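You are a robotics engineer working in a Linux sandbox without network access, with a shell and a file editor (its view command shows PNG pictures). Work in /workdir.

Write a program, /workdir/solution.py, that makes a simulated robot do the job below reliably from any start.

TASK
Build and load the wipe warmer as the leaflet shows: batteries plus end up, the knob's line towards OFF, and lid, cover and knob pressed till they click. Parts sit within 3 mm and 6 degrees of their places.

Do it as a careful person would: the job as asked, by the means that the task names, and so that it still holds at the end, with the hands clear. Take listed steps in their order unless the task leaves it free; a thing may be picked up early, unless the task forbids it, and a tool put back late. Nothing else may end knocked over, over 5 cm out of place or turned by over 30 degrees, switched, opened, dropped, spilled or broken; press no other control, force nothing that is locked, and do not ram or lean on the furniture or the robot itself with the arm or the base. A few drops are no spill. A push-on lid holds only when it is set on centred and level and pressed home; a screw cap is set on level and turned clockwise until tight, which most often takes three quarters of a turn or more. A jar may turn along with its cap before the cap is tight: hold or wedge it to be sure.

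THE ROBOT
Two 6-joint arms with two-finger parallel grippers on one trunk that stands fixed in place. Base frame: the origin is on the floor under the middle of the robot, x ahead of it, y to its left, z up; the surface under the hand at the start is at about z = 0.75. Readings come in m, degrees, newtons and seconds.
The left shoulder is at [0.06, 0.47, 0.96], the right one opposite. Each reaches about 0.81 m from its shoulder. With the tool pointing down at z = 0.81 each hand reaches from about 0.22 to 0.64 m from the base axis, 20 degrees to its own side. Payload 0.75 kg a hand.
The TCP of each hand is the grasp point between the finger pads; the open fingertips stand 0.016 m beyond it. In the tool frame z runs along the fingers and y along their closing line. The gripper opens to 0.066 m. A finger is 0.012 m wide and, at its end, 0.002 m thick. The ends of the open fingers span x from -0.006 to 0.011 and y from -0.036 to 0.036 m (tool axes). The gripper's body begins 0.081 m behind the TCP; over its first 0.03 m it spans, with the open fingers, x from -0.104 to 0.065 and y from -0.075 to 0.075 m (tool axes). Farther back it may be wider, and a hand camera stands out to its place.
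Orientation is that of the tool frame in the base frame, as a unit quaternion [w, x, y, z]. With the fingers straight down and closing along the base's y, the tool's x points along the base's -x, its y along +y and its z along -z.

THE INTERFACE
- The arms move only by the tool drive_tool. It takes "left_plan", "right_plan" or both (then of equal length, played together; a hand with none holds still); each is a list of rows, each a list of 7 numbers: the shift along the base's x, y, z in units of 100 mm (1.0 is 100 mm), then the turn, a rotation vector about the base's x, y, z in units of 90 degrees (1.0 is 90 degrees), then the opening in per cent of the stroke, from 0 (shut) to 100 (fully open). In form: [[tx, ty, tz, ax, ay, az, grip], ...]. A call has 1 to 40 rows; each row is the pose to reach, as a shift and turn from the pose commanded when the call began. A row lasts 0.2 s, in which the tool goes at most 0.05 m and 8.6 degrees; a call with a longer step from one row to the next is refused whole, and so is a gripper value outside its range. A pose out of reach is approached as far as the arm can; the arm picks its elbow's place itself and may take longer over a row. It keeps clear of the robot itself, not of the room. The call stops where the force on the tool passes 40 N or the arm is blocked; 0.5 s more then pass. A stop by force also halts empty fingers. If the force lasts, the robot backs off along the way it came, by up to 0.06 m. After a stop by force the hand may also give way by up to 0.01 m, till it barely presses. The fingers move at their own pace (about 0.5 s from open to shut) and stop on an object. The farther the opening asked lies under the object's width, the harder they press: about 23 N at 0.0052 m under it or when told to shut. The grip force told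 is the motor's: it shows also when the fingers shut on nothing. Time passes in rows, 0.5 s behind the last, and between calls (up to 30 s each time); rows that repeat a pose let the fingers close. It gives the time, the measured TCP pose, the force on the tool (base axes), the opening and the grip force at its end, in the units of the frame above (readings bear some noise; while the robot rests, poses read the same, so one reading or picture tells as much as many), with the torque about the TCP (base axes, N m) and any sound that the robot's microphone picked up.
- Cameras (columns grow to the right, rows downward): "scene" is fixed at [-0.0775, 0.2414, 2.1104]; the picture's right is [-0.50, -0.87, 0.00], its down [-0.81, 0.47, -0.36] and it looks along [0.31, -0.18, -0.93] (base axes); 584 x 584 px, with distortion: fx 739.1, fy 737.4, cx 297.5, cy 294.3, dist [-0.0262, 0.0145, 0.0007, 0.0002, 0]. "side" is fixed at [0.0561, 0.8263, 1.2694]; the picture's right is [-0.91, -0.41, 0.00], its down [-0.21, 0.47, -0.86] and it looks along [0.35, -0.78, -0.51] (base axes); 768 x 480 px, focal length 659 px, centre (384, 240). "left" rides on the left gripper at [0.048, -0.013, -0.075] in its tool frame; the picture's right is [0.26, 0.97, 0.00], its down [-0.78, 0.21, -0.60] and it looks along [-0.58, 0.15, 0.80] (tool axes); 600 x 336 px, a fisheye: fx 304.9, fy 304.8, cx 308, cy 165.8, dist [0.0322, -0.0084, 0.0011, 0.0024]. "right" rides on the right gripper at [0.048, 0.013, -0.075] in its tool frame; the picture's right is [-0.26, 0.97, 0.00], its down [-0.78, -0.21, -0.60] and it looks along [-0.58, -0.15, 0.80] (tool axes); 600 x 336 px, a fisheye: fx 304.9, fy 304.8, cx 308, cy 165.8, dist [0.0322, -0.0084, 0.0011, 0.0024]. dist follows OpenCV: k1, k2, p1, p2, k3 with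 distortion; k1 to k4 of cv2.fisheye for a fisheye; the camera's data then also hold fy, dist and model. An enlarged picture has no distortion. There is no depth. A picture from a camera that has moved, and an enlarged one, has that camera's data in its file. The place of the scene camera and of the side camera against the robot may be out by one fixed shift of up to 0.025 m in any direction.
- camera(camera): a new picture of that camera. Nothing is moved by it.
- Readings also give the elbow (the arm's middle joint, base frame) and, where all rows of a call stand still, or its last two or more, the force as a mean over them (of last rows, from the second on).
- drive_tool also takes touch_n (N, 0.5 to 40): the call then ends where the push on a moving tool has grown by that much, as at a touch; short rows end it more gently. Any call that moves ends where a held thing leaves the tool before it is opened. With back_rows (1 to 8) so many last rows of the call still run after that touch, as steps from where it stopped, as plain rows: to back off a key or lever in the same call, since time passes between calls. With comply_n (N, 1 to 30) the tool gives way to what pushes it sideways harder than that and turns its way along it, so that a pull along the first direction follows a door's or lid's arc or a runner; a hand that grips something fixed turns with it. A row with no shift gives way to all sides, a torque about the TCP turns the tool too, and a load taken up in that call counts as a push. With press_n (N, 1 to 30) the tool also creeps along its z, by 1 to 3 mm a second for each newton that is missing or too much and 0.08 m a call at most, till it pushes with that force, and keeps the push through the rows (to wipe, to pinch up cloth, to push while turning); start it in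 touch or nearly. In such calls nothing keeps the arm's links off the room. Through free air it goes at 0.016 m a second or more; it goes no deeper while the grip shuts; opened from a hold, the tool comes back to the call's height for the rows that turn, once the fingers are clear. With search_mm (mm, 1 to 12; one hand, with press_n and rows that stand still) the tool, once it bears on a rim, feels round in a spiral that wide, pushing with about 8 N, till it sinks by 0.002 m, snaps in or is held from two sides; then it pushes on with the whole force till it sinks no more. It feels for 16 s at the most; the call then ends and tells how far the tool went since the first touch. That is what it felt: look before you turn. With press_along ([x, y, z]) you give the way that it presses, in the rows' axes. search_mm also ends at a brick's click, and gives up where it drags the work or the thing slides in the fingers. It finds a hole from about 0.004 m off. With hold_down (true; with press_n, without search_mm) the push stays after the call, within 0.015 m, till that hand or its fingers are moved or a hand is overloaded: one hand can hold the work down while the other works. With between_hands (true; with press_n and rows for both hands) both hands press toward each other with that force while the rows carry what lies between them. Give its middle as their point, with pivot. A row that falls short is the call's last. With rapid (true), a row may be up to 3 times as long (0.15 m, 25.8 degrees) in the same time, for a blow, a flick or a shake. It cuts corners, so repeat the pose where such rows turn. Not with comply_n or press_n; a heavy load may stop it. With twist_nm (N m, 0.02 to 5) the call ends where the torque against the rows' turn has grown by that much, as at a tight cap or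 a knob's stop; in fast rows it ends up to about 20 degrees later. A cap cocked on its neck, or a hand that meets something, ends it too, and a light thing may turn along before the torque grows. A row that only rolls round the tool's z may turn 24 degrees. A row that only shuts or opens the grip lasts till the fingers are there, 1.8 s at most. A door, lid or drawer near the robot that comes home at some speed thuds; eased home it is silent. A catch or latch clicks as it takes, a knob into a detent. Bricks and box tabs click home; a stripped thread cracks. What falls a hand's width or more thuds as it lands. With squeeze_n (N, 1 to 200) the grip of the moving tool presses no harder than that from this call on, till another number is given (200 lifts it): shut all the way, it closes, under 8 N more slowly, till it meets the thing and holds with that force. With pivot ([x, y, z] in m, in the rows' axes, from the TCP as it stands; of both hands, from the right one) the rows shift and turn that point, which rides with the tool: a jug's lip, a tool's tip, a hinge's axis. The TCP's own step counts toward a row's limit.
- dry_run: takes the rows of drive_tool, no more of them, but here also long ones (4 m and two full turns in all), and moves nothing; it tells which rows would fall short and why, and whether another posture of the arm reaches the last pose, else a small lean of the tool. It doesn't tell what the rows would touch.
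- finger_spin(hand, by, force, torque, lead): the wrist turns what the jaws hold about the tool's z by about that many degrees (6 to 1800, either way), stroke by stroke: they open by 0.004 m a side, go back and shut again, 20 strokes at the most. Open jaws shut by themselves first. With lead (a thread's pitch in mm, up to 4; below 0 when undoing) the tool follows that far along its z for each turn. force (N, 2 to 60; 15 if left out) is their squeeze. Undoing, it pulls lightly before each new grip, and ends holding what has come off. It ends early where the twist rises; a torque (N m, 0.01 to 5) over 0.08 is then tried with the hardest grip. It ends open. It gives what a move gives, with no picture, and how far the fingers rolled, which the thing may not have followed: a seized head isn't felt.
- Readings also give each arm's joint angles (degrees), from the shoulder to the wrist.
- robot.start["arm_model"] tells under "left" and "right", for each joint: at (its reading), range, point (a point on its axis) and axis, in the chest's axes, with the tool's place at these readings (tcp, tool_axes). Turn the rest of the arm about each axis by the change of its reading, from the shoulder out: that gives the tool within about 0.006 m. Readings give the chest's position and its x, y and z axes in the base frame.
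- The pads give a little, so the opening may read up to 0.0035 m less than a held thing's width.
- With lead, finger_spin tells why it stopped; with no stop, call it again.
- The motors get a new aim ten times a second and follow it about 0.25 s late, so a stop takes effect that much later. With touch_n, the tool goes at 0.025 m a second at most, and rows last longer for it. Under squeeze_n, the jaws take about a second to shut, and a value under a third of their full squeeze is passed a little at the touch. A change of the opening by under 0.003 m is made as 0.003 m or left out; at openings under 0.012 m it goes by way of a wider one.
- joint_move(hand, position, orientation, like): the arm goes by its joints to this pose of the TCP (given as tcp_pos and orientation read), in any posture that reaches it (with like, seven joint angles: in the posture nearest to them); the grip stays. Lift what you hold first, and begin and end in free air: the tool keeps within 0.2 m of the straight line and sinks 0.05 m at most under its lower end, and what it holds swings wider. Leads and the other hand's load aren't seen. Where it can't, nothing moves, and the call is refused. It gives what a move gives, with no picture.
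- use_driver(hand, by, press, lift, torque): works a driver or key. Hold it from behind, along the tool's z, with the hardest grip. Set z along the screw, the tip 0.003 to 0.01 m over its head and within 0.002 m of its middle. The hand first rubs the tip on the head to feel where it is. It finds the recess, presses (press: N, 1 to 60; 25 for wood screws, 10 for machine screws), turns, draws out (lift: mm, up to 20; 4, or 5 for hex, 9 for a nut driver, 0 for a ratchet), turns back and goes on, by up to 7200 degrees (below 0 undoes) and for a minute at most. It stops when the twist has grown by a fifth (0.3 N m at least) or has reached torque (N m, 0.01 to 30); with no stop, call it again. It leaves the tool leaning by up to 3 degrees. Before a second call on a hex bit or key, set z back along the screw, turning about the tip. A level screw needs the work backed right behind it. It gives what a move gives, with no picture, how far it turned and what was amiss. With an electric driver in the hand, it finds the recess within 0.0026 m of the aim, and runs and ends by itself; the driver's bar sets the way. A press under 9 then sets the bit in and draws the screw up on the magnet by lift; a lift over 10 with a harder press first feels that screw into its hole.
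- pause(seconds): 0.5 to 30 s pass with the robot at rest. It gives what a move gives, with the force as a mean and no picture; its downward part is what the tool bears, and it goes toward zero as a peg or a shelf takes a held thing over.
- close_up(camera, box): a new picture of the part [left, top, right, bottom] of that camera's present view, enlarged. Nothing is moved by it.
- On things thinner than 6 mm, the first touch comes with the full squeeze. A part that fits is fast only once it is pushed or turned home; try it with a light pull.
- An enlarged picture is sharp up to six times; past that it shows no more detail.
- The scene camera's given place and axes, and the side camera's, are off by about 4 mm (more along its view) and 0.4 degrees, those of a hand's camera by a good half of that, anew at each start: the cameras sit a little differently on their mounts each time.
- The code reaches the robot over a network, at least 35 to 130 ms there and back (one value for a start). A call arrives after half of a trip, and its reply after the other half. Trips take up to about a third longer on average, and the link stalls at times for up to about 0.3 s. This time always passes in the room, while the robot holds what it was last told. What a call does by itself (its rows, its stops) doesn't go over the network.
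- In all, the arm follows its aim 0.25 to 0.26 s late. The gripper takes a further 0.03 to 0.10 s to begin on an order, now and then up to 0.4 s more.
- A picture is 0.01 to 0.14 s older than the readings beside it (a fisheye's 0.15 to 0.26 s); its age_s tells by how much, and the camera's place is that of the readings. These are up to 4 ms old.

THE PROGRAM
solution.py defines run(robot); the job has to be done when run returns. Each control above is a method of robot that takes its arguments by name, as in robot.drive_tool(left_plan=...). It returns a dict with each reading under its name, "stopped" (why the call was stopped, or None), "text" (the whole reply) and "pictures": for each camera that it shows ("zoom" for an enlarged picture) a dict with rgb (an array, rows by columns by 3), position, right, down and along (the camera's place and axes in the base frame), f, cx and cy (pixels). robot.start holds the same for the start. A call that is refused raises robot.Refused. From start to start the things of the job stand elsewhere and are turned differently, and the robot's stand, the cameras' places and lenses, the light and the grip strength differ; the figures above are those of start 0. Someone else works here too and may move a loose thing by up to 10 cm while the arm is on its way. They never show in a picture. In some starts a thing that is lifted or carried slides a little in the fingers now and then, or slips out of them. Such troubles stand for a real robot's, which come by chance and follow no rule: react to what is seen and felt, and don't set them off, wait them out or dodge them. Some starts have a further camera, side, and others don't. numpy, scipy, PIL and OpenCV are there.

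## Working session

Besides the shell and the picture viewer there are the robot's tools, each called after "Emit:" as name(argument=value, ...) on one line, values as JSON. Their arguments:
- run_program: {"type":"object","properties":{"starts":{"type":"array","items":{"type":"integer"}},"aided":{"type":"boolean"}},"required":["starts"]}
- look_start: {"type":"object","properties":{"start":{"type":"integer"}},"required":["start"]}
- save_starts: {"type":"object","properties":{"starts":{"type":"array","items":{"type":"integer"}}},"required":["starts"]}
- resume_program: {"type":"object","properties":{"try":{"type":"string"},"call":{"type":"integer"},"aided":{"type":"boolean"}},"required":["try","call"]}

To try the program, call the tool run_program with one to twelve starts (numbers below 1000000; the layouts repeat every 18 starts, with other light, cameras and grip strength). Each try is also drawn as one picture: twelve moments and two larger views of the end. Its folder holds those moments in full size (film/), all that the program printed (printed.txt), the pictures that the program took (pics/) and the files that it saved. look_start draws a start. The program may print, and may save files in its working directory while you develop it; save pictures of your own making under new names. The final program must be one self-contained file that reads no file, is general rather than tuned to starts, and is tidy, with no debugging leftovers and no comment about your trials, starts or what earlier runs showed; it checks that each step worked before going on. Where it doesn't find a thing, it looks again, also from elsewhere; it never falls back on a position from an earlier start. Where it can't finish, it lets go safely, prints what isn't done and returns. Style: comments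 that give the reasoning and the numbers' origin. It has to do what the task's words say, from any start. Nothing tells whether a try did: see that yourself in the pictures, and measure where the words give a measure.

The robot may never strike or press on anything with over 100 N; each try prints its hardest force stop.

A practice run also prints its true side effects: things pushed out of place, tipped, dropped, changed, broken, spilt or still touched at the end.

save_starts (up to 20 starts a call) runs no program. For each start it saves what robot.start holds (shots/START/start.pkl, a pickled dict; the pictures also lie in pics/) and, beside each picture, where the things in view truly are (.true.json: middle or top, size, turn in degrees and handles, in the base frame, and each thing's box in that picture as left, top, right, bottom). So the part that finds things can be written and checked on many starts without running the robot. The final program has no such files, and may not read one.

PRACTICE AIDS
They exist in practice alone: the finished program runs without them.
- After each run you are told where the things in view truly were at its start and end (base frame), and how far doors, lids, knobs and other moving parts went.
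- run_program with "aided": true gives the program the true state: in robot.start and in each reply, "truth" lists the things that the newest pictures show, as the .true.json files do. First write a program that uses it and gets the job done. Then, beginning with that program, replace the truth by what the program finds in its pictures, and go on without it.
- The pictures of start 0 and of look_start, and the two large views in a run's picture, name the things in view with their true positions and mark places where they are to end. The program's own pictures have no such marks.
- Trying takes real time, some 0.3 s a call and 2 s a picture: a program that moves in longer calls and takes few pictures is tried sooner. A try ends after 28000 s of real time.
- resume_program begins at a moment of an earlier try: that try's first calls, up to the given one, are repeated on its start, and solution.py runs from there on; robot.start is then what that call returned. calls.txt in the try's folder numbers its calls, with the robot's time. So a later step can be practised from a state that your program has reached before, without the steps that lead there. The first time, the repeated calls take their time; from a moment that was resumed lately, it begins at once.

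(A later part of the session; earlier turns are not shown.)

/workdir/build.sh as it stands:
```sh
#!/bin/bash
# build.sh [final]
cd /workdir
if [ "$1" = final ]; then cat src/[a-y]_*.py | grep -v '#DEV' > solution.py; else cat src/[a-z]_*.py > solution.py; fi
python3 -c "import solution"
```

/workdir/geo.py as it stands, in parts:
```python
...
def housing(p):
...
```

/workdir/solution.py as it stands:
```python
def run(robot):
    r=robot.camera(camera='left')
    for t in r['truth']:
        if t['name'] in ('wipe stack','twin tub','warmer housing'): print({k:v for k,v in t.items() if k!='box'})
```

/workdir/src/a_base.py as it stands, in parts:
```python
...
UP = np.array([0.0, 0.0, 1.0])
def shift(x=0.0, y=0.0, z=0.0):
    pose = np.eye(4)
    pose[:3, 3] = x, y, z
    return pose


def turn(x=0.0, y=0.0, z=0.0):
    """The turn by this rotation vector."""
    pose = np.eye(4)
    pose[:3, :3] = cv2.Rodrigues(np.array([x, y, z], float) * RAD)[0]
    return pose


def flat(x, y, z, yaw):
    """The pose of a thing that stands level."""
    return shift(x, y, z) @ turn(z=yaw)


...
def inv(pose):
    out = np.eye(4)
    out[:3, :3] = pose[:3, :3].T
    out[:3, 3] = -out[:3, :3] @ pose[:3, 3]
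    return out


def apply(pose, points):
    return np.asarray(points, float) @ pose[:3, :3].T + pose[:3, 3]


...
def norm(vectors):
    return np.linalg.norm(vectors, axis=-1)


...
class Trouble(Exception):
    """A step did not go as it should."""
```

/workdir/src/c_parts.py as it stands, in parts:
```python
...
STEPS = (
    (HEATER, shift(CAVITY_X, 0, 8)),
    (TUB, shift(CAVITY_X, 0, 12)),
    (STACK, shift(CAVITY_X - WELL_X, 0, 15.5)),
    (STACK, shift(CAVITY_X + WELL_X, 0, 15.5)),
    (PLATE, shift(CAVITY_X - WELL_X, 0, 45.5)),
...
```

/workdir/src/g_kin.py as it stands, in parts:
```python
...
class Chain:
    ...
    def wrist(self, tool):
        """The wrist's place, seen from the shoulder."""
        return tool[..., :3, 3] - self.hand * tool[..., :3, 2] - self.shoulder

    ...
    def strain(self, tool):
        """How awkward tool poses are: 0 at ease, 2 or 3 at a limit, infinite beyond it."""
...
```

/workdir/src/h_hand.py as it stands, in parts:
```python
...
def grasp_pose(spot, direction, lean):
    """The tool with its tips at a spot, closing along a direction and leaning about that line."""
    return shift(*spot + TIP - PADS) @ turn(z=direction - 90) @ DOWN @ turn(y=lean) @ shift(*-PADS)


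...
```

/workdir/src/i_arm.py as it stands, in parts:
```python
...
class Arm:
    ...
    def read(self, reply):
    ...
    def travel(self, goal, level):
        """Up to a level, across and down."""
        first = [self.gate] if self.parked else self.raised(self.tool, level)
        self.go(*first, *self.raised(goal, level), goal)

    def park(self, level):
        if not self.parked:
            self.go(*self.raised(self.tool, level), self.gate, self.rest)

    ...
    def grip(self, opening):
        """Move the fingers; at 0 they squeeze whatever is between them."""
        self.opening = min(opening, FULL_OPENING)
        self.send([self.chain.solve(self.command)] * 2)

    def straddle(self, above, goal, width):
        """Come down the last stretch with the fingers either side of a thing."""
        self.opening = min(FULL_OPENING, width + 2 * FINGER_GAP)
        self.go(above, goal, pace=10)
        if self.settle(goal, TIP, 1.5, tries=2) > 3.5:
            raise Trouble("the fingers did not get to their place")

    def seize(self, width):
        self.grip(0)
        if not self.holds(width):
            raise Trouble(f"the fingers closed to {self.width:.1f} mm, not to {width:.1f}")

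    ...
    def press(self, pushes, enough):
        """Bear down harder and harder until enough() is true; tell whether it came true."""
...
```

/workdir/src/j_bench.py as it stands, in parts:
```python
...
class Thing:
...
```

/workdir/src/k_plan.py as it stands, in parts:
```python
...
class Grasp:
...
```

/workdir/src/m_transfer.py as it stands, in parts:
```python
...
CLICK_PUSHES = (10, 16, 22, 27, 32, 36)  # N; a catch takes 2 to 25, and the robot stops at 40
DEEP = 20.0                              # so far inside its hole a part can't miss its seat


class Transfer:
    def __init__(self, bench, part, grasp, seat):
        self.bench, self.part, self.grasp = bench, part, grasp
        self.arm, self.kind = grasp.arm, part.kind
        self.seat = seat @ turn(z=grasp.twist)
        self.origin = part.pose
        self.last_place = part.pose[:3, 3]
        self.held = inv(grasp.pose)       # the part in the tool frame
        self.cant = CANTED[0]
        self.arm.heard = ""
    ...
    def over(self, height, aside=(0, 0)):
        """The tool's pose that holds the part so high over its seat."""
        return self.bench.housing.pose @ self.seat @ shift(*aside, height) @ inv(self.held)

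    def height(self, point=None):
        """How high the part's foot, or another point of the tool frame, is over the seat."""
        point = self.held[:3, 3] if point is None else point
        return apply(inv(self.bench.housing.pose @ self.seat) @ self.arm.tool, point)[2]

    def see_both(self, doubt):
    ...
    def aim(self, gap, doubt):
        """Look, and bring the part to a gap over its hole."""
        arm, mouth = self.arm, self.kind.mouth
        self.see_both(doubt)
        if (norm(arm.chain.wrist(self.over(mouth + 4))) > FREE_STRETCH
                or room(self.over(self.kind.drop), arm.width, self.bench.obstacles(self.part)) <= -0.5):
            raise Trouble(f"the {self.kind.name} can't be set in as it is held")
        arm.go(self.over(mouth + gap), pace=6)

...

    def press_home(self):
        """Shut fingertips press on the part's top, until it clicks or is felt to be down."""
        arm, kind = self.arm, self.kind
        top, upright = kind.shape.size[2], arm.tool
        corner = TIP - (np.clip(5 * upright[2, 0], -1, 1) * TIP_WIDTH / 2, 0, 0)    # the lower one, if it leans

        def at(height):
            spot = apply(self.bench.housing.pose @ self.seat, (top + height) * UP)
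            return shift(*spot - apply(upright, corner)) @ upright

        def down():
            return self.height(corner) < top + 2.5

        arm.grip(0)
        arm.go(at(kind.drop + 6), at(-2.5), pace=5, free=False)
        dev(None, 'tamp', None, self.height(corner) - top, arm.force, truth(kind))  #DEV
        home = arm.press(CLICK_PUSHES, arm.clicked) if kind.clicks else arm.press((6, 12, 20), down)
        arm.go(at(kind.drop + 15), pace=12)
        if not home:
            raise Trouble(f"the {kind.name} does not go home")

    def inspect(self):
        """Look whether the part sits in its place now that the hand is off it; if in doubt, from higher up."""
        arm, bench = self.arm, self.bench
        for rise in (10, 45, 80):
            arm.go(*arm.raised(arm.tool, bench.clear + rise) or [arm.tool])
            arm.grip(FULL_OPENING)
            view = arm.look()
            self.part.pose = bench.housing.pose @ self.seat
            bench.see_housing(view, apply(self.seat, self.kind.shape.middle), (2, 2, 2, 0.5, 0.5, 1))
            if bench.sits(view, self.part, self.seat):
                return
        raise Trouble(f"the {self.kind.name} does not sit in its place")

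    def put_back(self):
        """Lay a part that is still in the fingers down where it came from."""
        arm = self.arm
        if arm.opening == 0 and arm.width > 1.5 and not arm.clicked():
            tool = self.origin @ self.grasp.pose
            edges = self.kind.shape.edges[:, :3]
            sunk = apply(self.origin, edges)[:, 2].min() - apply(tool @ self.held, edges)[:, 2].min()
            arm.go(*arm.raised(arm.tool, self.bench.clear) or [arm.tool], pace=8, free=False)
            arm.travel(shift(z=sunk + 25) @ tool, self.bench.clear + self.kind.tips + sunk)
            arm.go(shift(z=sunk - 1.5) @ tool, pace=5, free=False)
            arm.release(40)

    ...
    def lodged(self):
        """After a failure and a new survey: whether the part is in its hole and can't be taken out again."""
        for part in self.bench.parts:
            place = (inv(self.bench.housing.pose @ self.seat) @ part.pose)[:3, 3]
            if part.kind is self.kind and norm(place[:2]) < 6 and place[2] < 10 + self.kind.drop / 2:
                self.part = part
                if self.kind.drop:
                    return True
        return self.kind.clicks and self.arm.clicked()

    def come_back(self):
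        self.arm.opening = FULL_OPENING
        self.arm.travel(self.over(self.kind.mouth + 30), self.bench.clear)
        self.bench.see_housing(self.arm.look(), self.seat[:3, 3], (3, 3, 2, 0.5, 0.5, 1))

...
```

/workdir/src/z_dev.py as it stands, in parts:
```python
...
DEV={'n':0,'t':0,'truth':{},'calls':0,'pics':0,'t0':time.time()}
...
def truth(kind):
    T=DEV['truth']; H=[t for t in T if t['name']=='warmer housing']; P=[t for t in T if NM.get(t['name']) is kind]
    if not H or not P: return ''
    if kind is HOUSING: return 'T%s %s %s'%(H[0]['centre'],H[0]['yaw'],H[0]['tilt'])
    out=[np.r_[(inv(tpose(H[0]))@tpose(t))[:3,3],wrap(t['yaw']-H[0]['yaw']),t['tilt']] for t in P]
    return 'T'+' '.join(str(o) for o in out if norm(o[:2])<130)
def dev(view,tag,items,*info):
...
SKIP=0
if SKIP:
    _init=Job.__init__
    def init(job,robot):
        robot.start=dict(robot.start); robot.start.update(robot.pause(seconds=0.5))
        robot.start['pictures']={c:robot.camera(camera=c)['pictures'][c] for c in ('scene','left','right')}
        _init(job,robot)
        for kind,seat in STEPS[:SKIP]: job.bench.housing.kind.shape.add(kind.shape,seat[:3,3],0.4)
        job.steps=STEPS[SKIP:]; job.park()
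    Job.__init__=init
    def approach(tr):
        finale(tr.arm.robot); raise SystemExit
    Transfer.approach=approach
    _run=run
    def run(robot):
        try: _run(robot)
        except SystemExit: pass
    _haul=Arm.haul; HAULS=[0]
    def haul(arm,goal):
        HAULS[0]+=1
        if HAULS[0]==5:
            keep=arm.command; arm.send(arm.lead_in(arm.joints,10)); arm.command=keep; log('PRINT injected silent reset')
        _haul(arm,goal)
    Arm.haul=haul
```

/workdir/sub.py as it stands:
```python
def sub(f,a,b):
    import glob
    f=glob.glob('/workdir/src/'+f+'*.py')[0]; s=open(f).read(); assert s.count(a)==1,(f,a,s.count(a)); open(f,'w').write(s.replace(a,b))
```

```bash
cd /workdir; python3 - <<'E'
from sub import sub
sub('m_','''        def at(height):
            spot = apply(self.bench.housing.pose @ self.seat, (top + height) * UP)
            return shift(*spot - apply(upright, corner)) @ upright

        def down():
            return self.height(corner) < top + 2.5

        arm.grip(0)
        arm.go(at(kind.drop + 6), at(-2.5), pace=5, free=False)
        dev(None, 'tamp', None, self.height(corner) - top, arm.force, truth(kind))  #DEV
        home = arm.press(CLICK_PUSHES, arm.clicked) if kind.clicks else arm.press((6, 12, 20), down)
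        arm.go(at(kind.drop + 15), pace=12)
''','''        def at(height, aside=0.0):
            spot = apply(self.bench.housing.pose @ self.seat, (0, aside, top + height))
            return shift(*spot - apply(upright, corner)) @ upright

        def gets_down(height, aside=0.0, pushes=()):
            arm.go(at(height - 2.5, aside), pace=5, free=False)
            dev(None, 'tamp' if height == 0 else 'feel', None, self.height(corner) - top, height, aside, arm.force, truth(kind))  #DEV
            return arm.press(pushes, lambda: self.height(corner) < top + height + 2.5)

        arm.grip(0)
        arm.go(at(kind.drop + 6), pace=5, free=False)
        # A part that slid down by itself may be wedged aslant, and a push on its middle would make that worse.
        # So the way down is felt in stages of 10 N; if it sticks, its ends are pressed level with its middle.
        if not all(map(gets_down, np.arange(kind.drop - 8, 0, -8))):
            middle = self.height(corner) - top
            for end in (-0.32 * kind.shape.size[1], 0.32 * kind.shape.size[1]):
                arm.go(at(middle + 16), at(middle + 16, end), pace=8)
                gets_down(middle - 2, end, SEATING_PUSHES)
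                arm.go(at(middle + 16, end), at(middle + 16), pace=8)
        if kind.clicks:
            gets_down(0)
            home = arm.press(CLICK_PUSHES, arm.clicked)
        else:
            home = gets_down(0, pushes=SEATING_PUSHES)
        arm.go(at(kind.drop + 15), pace=12)
''')
sub('m_','''DEEP = 20.0 ''','''SEATING_PUSHES = (6, 12, 20)             # N, for parts that only rub on their hole's walls
LEAST_BITE = 3.0                         # held by less than this, a part swings freely
DEEP = 20.0 ''')
sub('m_','''        if (norm(arm.chain.wrist(self.over(mouth + 4))) > FREE_STRETCH
''','''        if (self.kind.shape.size[2] - apply(inv(self.held), TIP)[2] < LEAST_BITE
                or norm(arm.chain.wrist(self.over(mouth + 4))) > FREE_STRETCH
''')
s=open('src/z_dev.py').read()
s=s[:s.index('SKIP=0')]+'''SKIP=3
if SKIP:
    _init=Job.__init__
    def init(job,robot):
        robot.start=dict(robot.start); robot.start.update(robot.pause(seconds=0.5))
        robot.start['pictures']={c:robot.camera(camera=c)['pictures'][c] for c in ('scene','left','right')}
        _init(job,robot)
        for kind,seat in STEPS[:SKIP]: job.bench.housing.kind.shape.add(kind.shape,seat[:3,3],0.4)
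        job.steps=STEPS[SKIP:]; job.park()
    Job.__init__=init
    _step=Job.step
    def step(job,attempt):
        if len(job.steps)<len(STEPS)-SKIP: raise SystemExit
        if not attempt:
            kind,seat=job.steps[0]; part=Thing(kind,job.bench.housing.pose@seat); arm=job.arms[0]
            pose=min((grasp_pose(kind.tips*UP,d,l) for d in (0,180) for l in (-15,15)),key=lambda p:arm.chain.strain(part.pose@shift(z=40)@p))
            job.transfer=Transfer(job.bench,part,Grasp(arm,pose,53,0),seat)
        _step(job,attempt+1)
    Job.step=step
    _run=run
    def run(robot):
        try: _run(robot)
        except SystemExit: pass
'''
open('src/z_dev.py','w').write(s)
E
grep -n -A3 "^def apply" src/a_base.py; grep -n "Shape((" src/c_parts.py; ./build.sh
```

```text
68:def apply(pose, points):
69-    return np.asarray(points, float) @ pose[:3, :3].T + pose[:3, 3]
70-
71-
16:    shape = Shape((226, 116, 76))
42:    shape = Shape((131, 97, 26))
54:    shape = Shape((131, 97, 44))
69:    shape = Shape((53, 89, 30))
80:    shape = Shape((53, 89, 15), step=2)
92:    shape = Shape((146, 112, 32))
105:    shape = Shape((26, 26, 50), step=1.5)
117:    shape = Shape((43, 74, 20), step=2)
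127:    shape = Shape((28, 28, 18), step=1.2)
142:    shape = Shape((270, 300, 14), step=5)
152:    shape = Shape((420, 306, 265), step=8)
163:    shape = Shape((3000, 3000, 0))
```

Emit:
resume_program(try="041_start192", call=147)

```text
start 192: the program ran to its end; ended at 1156 s after 270 calls; force stops 0; side effects: none; picture: runs/043_start192/film.png
truly, at the start (base frame, m): warmer housing middle [0.449, 0.006, 0.788], turned -25.0 degrees; heater plate middle [0.431, 0.318, 0.767], turned -98.0 degrees; twin tub middle [0.57, 0.299, 0.776], turned -98.0 degrees; wipe stack middle [0.413, 0.187, 0.769], turned -98.0 degrees; press plate middle [0.303, -0.454, 0.761], turned -101.0 degrees; wipe stack middle [0.552, 0.168, 0.769], turned -98.0 degrees; press plate middle [0.441, -0.481, 0.761], turned -101.0 degrees; battery middle [0.304, -0.263, 0.779], turned -101.0 degrees; battery middle [0.368, -0.275, 0.779], turned -101.0 degrees; warmer lid middle [0.468, -0.347, 0.77], turned -101.0 degrees; battery cover middle [0.322, -0.33, 0.764], turned -101.0 degrees; heat knob middle [0.31, -0.392, 0.763], turned -101.0 degrees; parts tray middle [0.388, -0.381, 0.757], turned -101.0 degrees; wet wipe middle [0.684, -0.359, 0.759], its own corners [[0.698, -0.342, 0.756], [0.736, -0.324, 0.753], [0.63, -0.398, 0.772], [0.636, -0.412, 0.75]], 27% lying open; parts tray middle [0.494, 0.259, 0.757], turned -98.0 degrees; navy bottle lid middle [0.789, -0.454, 0.922], turned to -0.0 degrees (shut 0.0, open 150.0)
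truly, at the end (base frame, m): warmer housing middle [0.394, -0.047, 0.788], turned -16.0 degrees; twin tub middle [0.358, -0.038, 0.784], turned 164.0 degrees; wipe stack middle [0.326, -0.027, 0.781], turned 164.0 degrees; press plate middle [0.303, -0.454, 0.761], turned -101.0 degrees; wipe stack middle [0.393, -0.047, 0.807], turned 164.0 degrees; press plate middle [0.441, -0.481, 0.761], turned -101.0 degrees; battery middle [0.304, -0.263, 0.779], turned -101.0 degrees; battery middle [0.368, -0.275, 0.779], turned -101.0 degrees; warmer lid middle [0.468, -0.347, 0.77], turned -101.0 degrees; battery cover middle [0.322, -0.33, 0.764], turned -101.0 degrees; heat knob middle [0.31, -0.392, 0.763], turned -101.0 degrees
truly, parts that move: navy bottle lid turns from 0 (shut) to 150 (open) degrees: -0 at the start, -0 to -0 on the way, -0 at the end; yellow bottle lid turns from 0 (shut) to 150 (open) degrees: -0 at the start, -0 to -0 on the way, -0 at the end
Wipe stack, attempt 1: the wipe stack does not go home
Wipe stack, attempt 2: the wipe stack does not go home
Wipe stack, attempt 3: the wipe stack does not go home
Wipe stack, attempt 4: the wipe stack does not go home
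Wipe stack, attempt 5: the wipe stack does not go home
Wipe stack, attempt 6: the wipe stack does not go home
Wipe stack, attempt 7: the wipe stack does not go home
Not done, these are not in: wipe stack, press plate, press plate, lid, battery, battery, battery cover, knob
```

```bash
cd /workdir; grep -h -E "feel|tamp|push|sits|real|PRINT|!!" $(ls -d runs/*start192 | tail -1)/log.txt | cut -c1-160 | head -40
```

```text
c46 490s feel 27.43 24 0.00 [ 2.7 -1.6 11.8]
c48 495s feel 22.27 25.43 -28.48 [ 1.2 -1.9 0.6]
c51 503s feel 34.58 25.43 28.48 [-1.4 4.3 15.1]
c52 504s push 6 [-3.4 3. 6.1] 0.00
c53 506s push 12 [ 1.4 -3.6 13.1] 0.00
c54 508s push 20 [-0.6 -2.3 20.1] 0.00
c56 514s tamp 27.06 0 0.00 [-5.6 10.5 28.1]
c57 515s push 6 [-5. 3.9 5. ] 0.00
c58 517s push 12 [ 1.9 -5.2 12. ] 0.00
c59 518s push 20 [-3. 2.4 19.1] 0.00
PRINT Wipe stack, attempt 1: the wipe stack does not go home
c80 593s feel 27.51 24 0.00 [-4.8 6.9 9.3]
c82 598s feel 22.01 25.51 -28.48 [-3.3 4.2 1.3]
c85 606s feel 35.07 25.51 28.48 [-4.5 6.6 15.4]
c86 607s push 6 [ 1.5 -2. 7.3] 0.00
c87 609s push 12 [-0.4 -2.7 10.7] 0.00
c88 610s push 20 [-0.9 -2.2 21.5] 0.00
c90 616s tamp 26.39 0 0.00 [-6.2 12.1 26.8]
c91 618s push 6 [ 3.9 -5.4 7.5] 0.00
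c92 620s push 12 [ 3.2 -7.2 12.4] 0.00
c93 621s push 20 [-0.6 -0.6 21.7] 0.00
PRINT Wipe stack, attempt 2: the wipe stack does not go home
c114 694s feel 27.57 24 0.00 [ 1.7 0. 11.5]
c116 699s feel 23.12 25.57 -28.48 [-4. 5.9 0. ]
c119 707s feel 35.24 25.57 28.48 [-8.2 11.7 12.1]
c120 708s push 6 [ 1.1 -2. 7.7] 0.00
c121 710s push 12 [ 3.3 -6. 12.7] 0.00
c122 712s push 20 [ 4.1 -7.9 20.1] 0.00
c124 718s tamp 26.67 0 0.00 [-7.2 12.5 24.1]
c125 719s push 6 [ 4. -7.2 6.4] 0.00
c126 721s push 12 [-1.1 -1.4 10. ] 0.00
c127 723s push 20 [-1.4 -0.5 18.6] 0.00
PRINT Wipe stack, attempt 3: the wipe stack does not go home
c148 798s feel 26.80 24 0.00 [ 0.7 -0.2 7.9]
c150 803s feel 23.43 24.80 -28.48 [ 1.9 -1.3 1.1]
c153 811s feel 34.62 24.80 28.48 [-4.4 8.2 13. ]
c154 812s push 6 [ 3.2 -5.8 7.6] 0.00
c155 814s push 12 [-0.7 -0.9 11.2] 0.00
c156 816s push 20 [ 3.2 -8. 21.3] 0.00
c158 822s tamp 26.07 0 0.00 [-4.1 9.6 26.3]
```

```bash
cd /workdir; python3 - <<'E'
from sub import sub
s=open('src/m_transfer.py').read()
a=s.index('    def press_home(self):'); b=s.index('    def inspect(self):')
s=s[:a]+'''    def press_home(self):
        """Shut fingertips press on the part's top, until it clicks or is felt to be down."""
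        arm, kind = self.arm, self.kind
        prod = Prod(arm, self.bench.housing.pose @ self.seat @ shift(z=kind.shape.size[2]))
        arm.grip(0)
        arm.go(prod.at(kind.drop + 6), pace=5, free=False)
        # A part that slid down by itself may be wedged aslant, and a hard push on its middle
        # would make that worse. So the way down is felt in stages of 8 mm, or 10 N.
        if not all(map(prod.gets_down, np.arange(kind.drop - 8, 0, -8))):
            self.unwedge(prod)
        home = prod.gets_down(0, pushes=() if kind.clicks else SEATING_PUSHES)
        if kind.clicks:
            home = arm.press(CLICK_PUSHES, arm.clicked)
        arm.go(prod.at(kind.drop + 15), pace=12)
        if not home:
            raise Trouble(f"the {kind.name} does not go home")

    def unwedge(self, prod):
        """Press both ends of a stuck part level with its middle. By an end that won't go, it is taken out again."""
        arm, size, middle = self.arm, self.kind.shape.size, prod.height()
        clear = middle + 22       # a stack with one end on its well's floor is 15 mm higher where it is felt
        for end in (-0.32 * size[1], 0.32 * size[1]):
            arm.go(prod.at(clear), prod.at(clear, end), pace=8)
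            level = prod.gets_down(middle - 2, end, SEATING_PUSHES[:2])
            rise = prod.height() - middle
            arm.go(prod.at(clear, end), prod.at(clear), pace=8)
            over_rim = RIM_Z + 2.5 - self.seat[2, 3] - size[2]
            if not level and middle + rise > over_rim + 2 * LEAST_BITE:
                arm.grip(FULL_OPENING)
                arm.straddle(prod.at(clear, 0.8 * end), prod.at(over_rim, 0.8 * end), self.grasp.width)
                arm.seize(self.grasp.width)
                slant = turn(x=np.arctan(rise / end) / RAD)
                self.held = inv(arm.tool) @ prod.top @ shift(z=middle) @ slant @ shift(z=-size[2])
                self.put_back()
                raise Trouble(f"the {self.kind.name} was wedged, and has been taken out again")

'''+s[b:]
open('src/m_transfer.py','w').write(s)
sub('m_','''class Transfer:
''','''class Prod:
    """Shut fingertips that feel for a part and press on it. Heights count from where its top belongs."""

    def __init__(self, arm, top):
        self.arm, self.top, self.upright = arm, top, arm.tool
        # The lower corner of the tips, if the tool leans.
        self.corner = TIP - (np.clip(5 * self.upright[2, 0], -1, 1) * TIP_WIDTH / 2, 0, 0)

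    def at(self, height, aside=0.0):
        return shift(*apply(self.top, (0, aside, height)) - apply(self.upright, self.corner)) @ self.upright

    def height(self):
        return apply(inv(self.top) @ self.arm.tool, self.corner)[2]

    def gets_down(self, height, aside=0.0, pushes=()):
        self.arm.go(self.at(height - 2.5, aside), pace=5, free=False)
        dev(None, 'tamp' if height == 0 else 'feel', None, self.height(), height, aside, self.arm.force)  #DEV
        return self.arm.press(pushes, lambda: self.height() < height + 2.5)


class Transfer:
''')
sub('m_','''    def height(self, point=None):
        """How high the part's foot, or another point of the tool frame, is over the seat."""
        point = self.held[:3, 3] if point is None else point
        return apply(inv(self.bench.housing.pose @ self.seat) @ self.arm.tool, point)[2]
''','''    def height(self):
        """How high the part's foot is over the seat."""
        return (inv(self.bench.housing.pose @ self.seat) @ self.arm.tool @ self.held)[2, 3]
''')
sub('m_','''            tool = self.origin @ self.grasp.pose
            edges''','''            tool = self.origin @ self.grasp.pose
            tool = shift(*(self.origin - tool @ self.held)[:2, 3]) @ tool
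            edges''')
sub('m_','''        for part in self.bench.parts:
            place = (inv(self.bench.housing.pose @ self.seat) @ part.pose)[:3, 3]
            if part.kind is self.kind and norm(place[:2]) < 6 and place[2] < 10 + self.kind.drop / 2:
''','''        middle = self.kind.shape.middle
        for part in self.bench.parts:
            place = apply(inv(self.bench.housing.pose @ self.seat) @ part.pose, middle) - middle
            if part.kind is self.kind and norm(place[:2]) < 6 and place[2] < max(10, self.kind.drop + 3.5):
''')
sub('m_','''whether the part is in its hole and can't be taken out again."""''','''whether the part is in its hole, beyond its usual grasp."""''')
sub('m_','''        self.arm.opening = FULL_OPENING
        self.arm.travel(self.over(self.kind.mouth + 30)''','''        self.arm.opening, self.held = FULL_OPENING, inv(self.grasp.pose)
        self.arm.travel(self.over(self.kind.mouth + 30)''')
sub('z_',"Grasp(arm,pose,53,0),seat)\n","Grasp(arm,pose,53,0),seat)\n            job.transfer.origin=min((flat(552,168,754,y) for y in (-98,82)),key=lambda o:arm.chain.strain(o@pose))\n")
E
./build.sh
```

```text
(no output)
```

Emit:
resume_program(try="041_start192", call=147)

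```text
start 192: the program ran to its end; ended at 647 s after 101 calls; force stops 0; side effects: none; picture: runs/044_start192/film.png
truly, at the start (base frame, m): warmer housing middle [0.449, 0.006, 0.788], turned -25.0 degrees; heater plate middle [0.431, 0.318, 0.767], turned -98.0 degrees; twin tub middle [0.57, 0.299, 0.776], turned -98.0 degrees; wipe stack middle [0.413, 0.187, 0.769], turned -98.0 degrees; press plate middle [0.303, -0.454, 0.761], turned -101.0 degrees; wipe stack middle [0.552, 0.168, 0.769], turned -98.0 degrees; press plate middle [0.441, -0.481, 0.761], turned -101.0 degrees; battery middle [0.304, -0.263, 0.779], turned -101.0 degrees; battery middle [0.368, -0.275, 0.779], turned -101.0 degrees; warmer lid middle [0.468, -0.347, 0.77], turned -101.0 degrees; battery cover middle [0.322, -0.33, 0.764], turned -101.0 degrees; heat knob middle [0.31, -0.392, 0.763], turned -101.0 degrees; parts tray middle [0.388, -0.381, 0.757], turned -101.0 degrees; wet wipe middle [0.684, -0.359, 0.759], its own corners [[0.698, -0.342, 0.756], [0.736, -0.324, 0.753], [0.63, -0.398, 0.772], [0.636, -0.412, 0.75]], 27% lying open; parts tray middle [0.494, 0.259, 0.757], turned -98.0 degrees; navy bottle lid middle [0.789, -0.454, 0.922], turned to -0.0 degrees (shut 0.0, open 150.0)
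truly, at the end (base frame, m): warmer housing middle [0.394, -0.047, 0.788], turned -16.0 degrees; heater plate middle [0.358, -0.037, 0.771], turned 164.0 degrees; twin tub middle [0.358, -0.037, 0.784], turned 165.0 degrees; wipe stack middle [0.326, -0.027, 0.781], turned 165.0 degrees; press plate middle [0.303, -0.454, 0.761], turned -101.0 degrees; wipe stack middle [0.393, -0.046, 0.781], turned 165.0 degrees; press plate middle [0.441, -0.481, 0.761], turned -101.0 degrees; battery middle [0.304, -0.263, 0.779], turned -101.0 degrees; battery middle [0.368, -0.275, 0.779], turned -101.0 degrees; warmer lid middle [0.468, -0.347, 0.77], turned -101.0 degrees; battery cover middle [0.322, -0.33, 0.764], turned -101.0 degrees; heat knob middle [0.31, -0.392, 0.763], turned -101.0 degrees; wipe warmer leaflet middle [0.7, -0.073, 0.883], turned -98.0 degrees; parts tray middle [0.494, 0.259, 0.757], turned -98.0 degrees; parts tray middle [0.388, -0.381, 0.757], turned -101.0 degrees; wet wipe middle [0.684, -0.359, 0.759], its own corners [[0.698, -0.342, 0.756], [0.736, -0.324, 0.753], [0.63, -0.398, 0.772], [0.636, -0.412, 0.75]], 27% lying open
truly, parts that move: navy bottle lid turns from 0 (shut) to 150 (open) degrees: -0 at the start, -0 to -0 on the way, -0 at the end; yellow bottle lid turns from 0 (shut) to 150 (open) degrees: -0 at the start, -0 to -0 on the way, -0 at the end; cream bottle lid turns from 0 (shut) to 150 (open) degrees: -0 at the start, -0 to -0 on the way, -0 at the end
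Wipe stack, attempt 1: the wipe stack was wedged, and has been taken out again
```

```bash
cd /workdir; grep -h -E "feel|tamp|push|sits|real|PRINT|!!|found|hunt \[" $(ls -d runs/*start192 | tail -1)/log.txt | cut -c1-130 | head -24
```

```text
c34 433s found ['wipe stack'] 0.96 2 1
c40 462s v012 hunt [391.4 -44.9] [(0.96, 327, array([391.4, -44.9, 802.3]), 13), (0.96, 327, array([391.4, -44.9, 802.3]), 13), (0
c46 503s feel 27.95 24 0.00 [-2.1 3.9 9.7]
c48 508s feel 23.80 25.95 -28.48 [-3.3 4.8 0.6]
c51 516s feel 34.85 25.95 28.48 [-0.6 3.5 14.7]
c52 517s push 6 [ 0.6 -1.7 8.2] 0.00
c53 519s push 12 [ 1.4 -3.2 14.2] 0.00
PRINT Wipe stack, attempt 1: the wipe stack was wedged, and has been taken out again
c69 551s found ['wipe stack'] 0.95 2 1
c75 578s v017 hunt [559.9 167.2] [(0.95, 378, array([556. , 168.4, 766.1]), 1), (0.95, 378, array([556. , 168.4, 766.1]), 1), (0.9
c94 637s feel 16.64 24 0.00 [-5.6 7.6 1.2]
c95 639s feel 10.25 16 0.00 [ 0.5 -2.2 0.4]
c96 640s feel 5.29 8 0.00 [ 4.2 -7.2 -1.4]
c97 642s tamp 0.09 0 0.00 [-3.6 4.7 4.3]
c101 647s v027 sits 1.00 52.67 [ 2.1 -0. -1.1 0. -0. 0.4]
```

```bash
cd /workdir; python3 - <<'E'
from sub import sub
sub('m_','''        home = prod.gets_down(0, pushes=() if kind.clicks else SEATING_PUSHES)
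        if kind.clicks:
            home = arm.press(CLICK_PUSHES, arm.clicked)
''','''        if kind.clicks:
            prod.gets_down(0)
            home = arm.press(CLICK_PUSHES, arm.clicked)
        else:
            home = prod.gets_down(0, pushes=SEATING_PUSHES)
''')
sub('i_','''an arm with a joint 7 or more behind its aim counts as blocked''','''a joint that stays over 7 behind its aim counts as blocked''')
E
sed -i 's/^SKIP=3/SKIP=0/' src/z_dev.py; ./build.sh final; awk 'length>120' solution.py; python3 -m pyflakes solution.py 2>&1 | head; grep -n -i -E "DEV\b|dev\(|truth|open\(" solution.py; python3 -c "import solution"; rm -rf __pycache__; cp solution.py bak/final_045.py; rm -rf bak/src_045; cp -r src bak/src_045; md5sum solution.py; cat tmp/measure.py
```

```text
python3.13: No module named pyflakes
1261:        # Its many parallel edges can catch a fit beside the truth, which then scores under 0.8.
deb6286a2c664df7eb66124b7232d71c  solution.py
import sys; sys.path.insert(0,'/workdir')
import numpy as np, solution as S
K=dict(h=S.HEATER,t=S.TUB,s=S.STACK,p=S.PLATE,l=S.LID,b=S.BATTERY,c=S.COVER,k=S.KNOB)
for line in sys.stdin:
    name,H,*parts=line.split(';'); x,y,a=map(float,H.split()); P=[(p.split()[0],*map(float,p.split()[1:])) for p in parts]
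    best=None
    for da in np.linspace(-.5,.5,11):      # the housing's yaw is printed to a whole degree
        H=S.flat(x,y,750,a+da)
        d=[min(S.norm(S.apply(H@seat,k.shape.middle)-(px,py,pz)) for k,seat in S.STEPS if k is K[c]) for c,px,py,pz,pa in P]
        if best is None or sum(np.square(d))<sum(np.square(best)): best=d
    t=[abs(S.wrap(pa-a,K[c].symmetry)) for c,px,py,pz,pa in P if c!='b']
    print(name,len(P),'worst %.1f mm (%s), %.0f deg'%(max(best),P[int(np.argmax(best))][0],max(t)))
```

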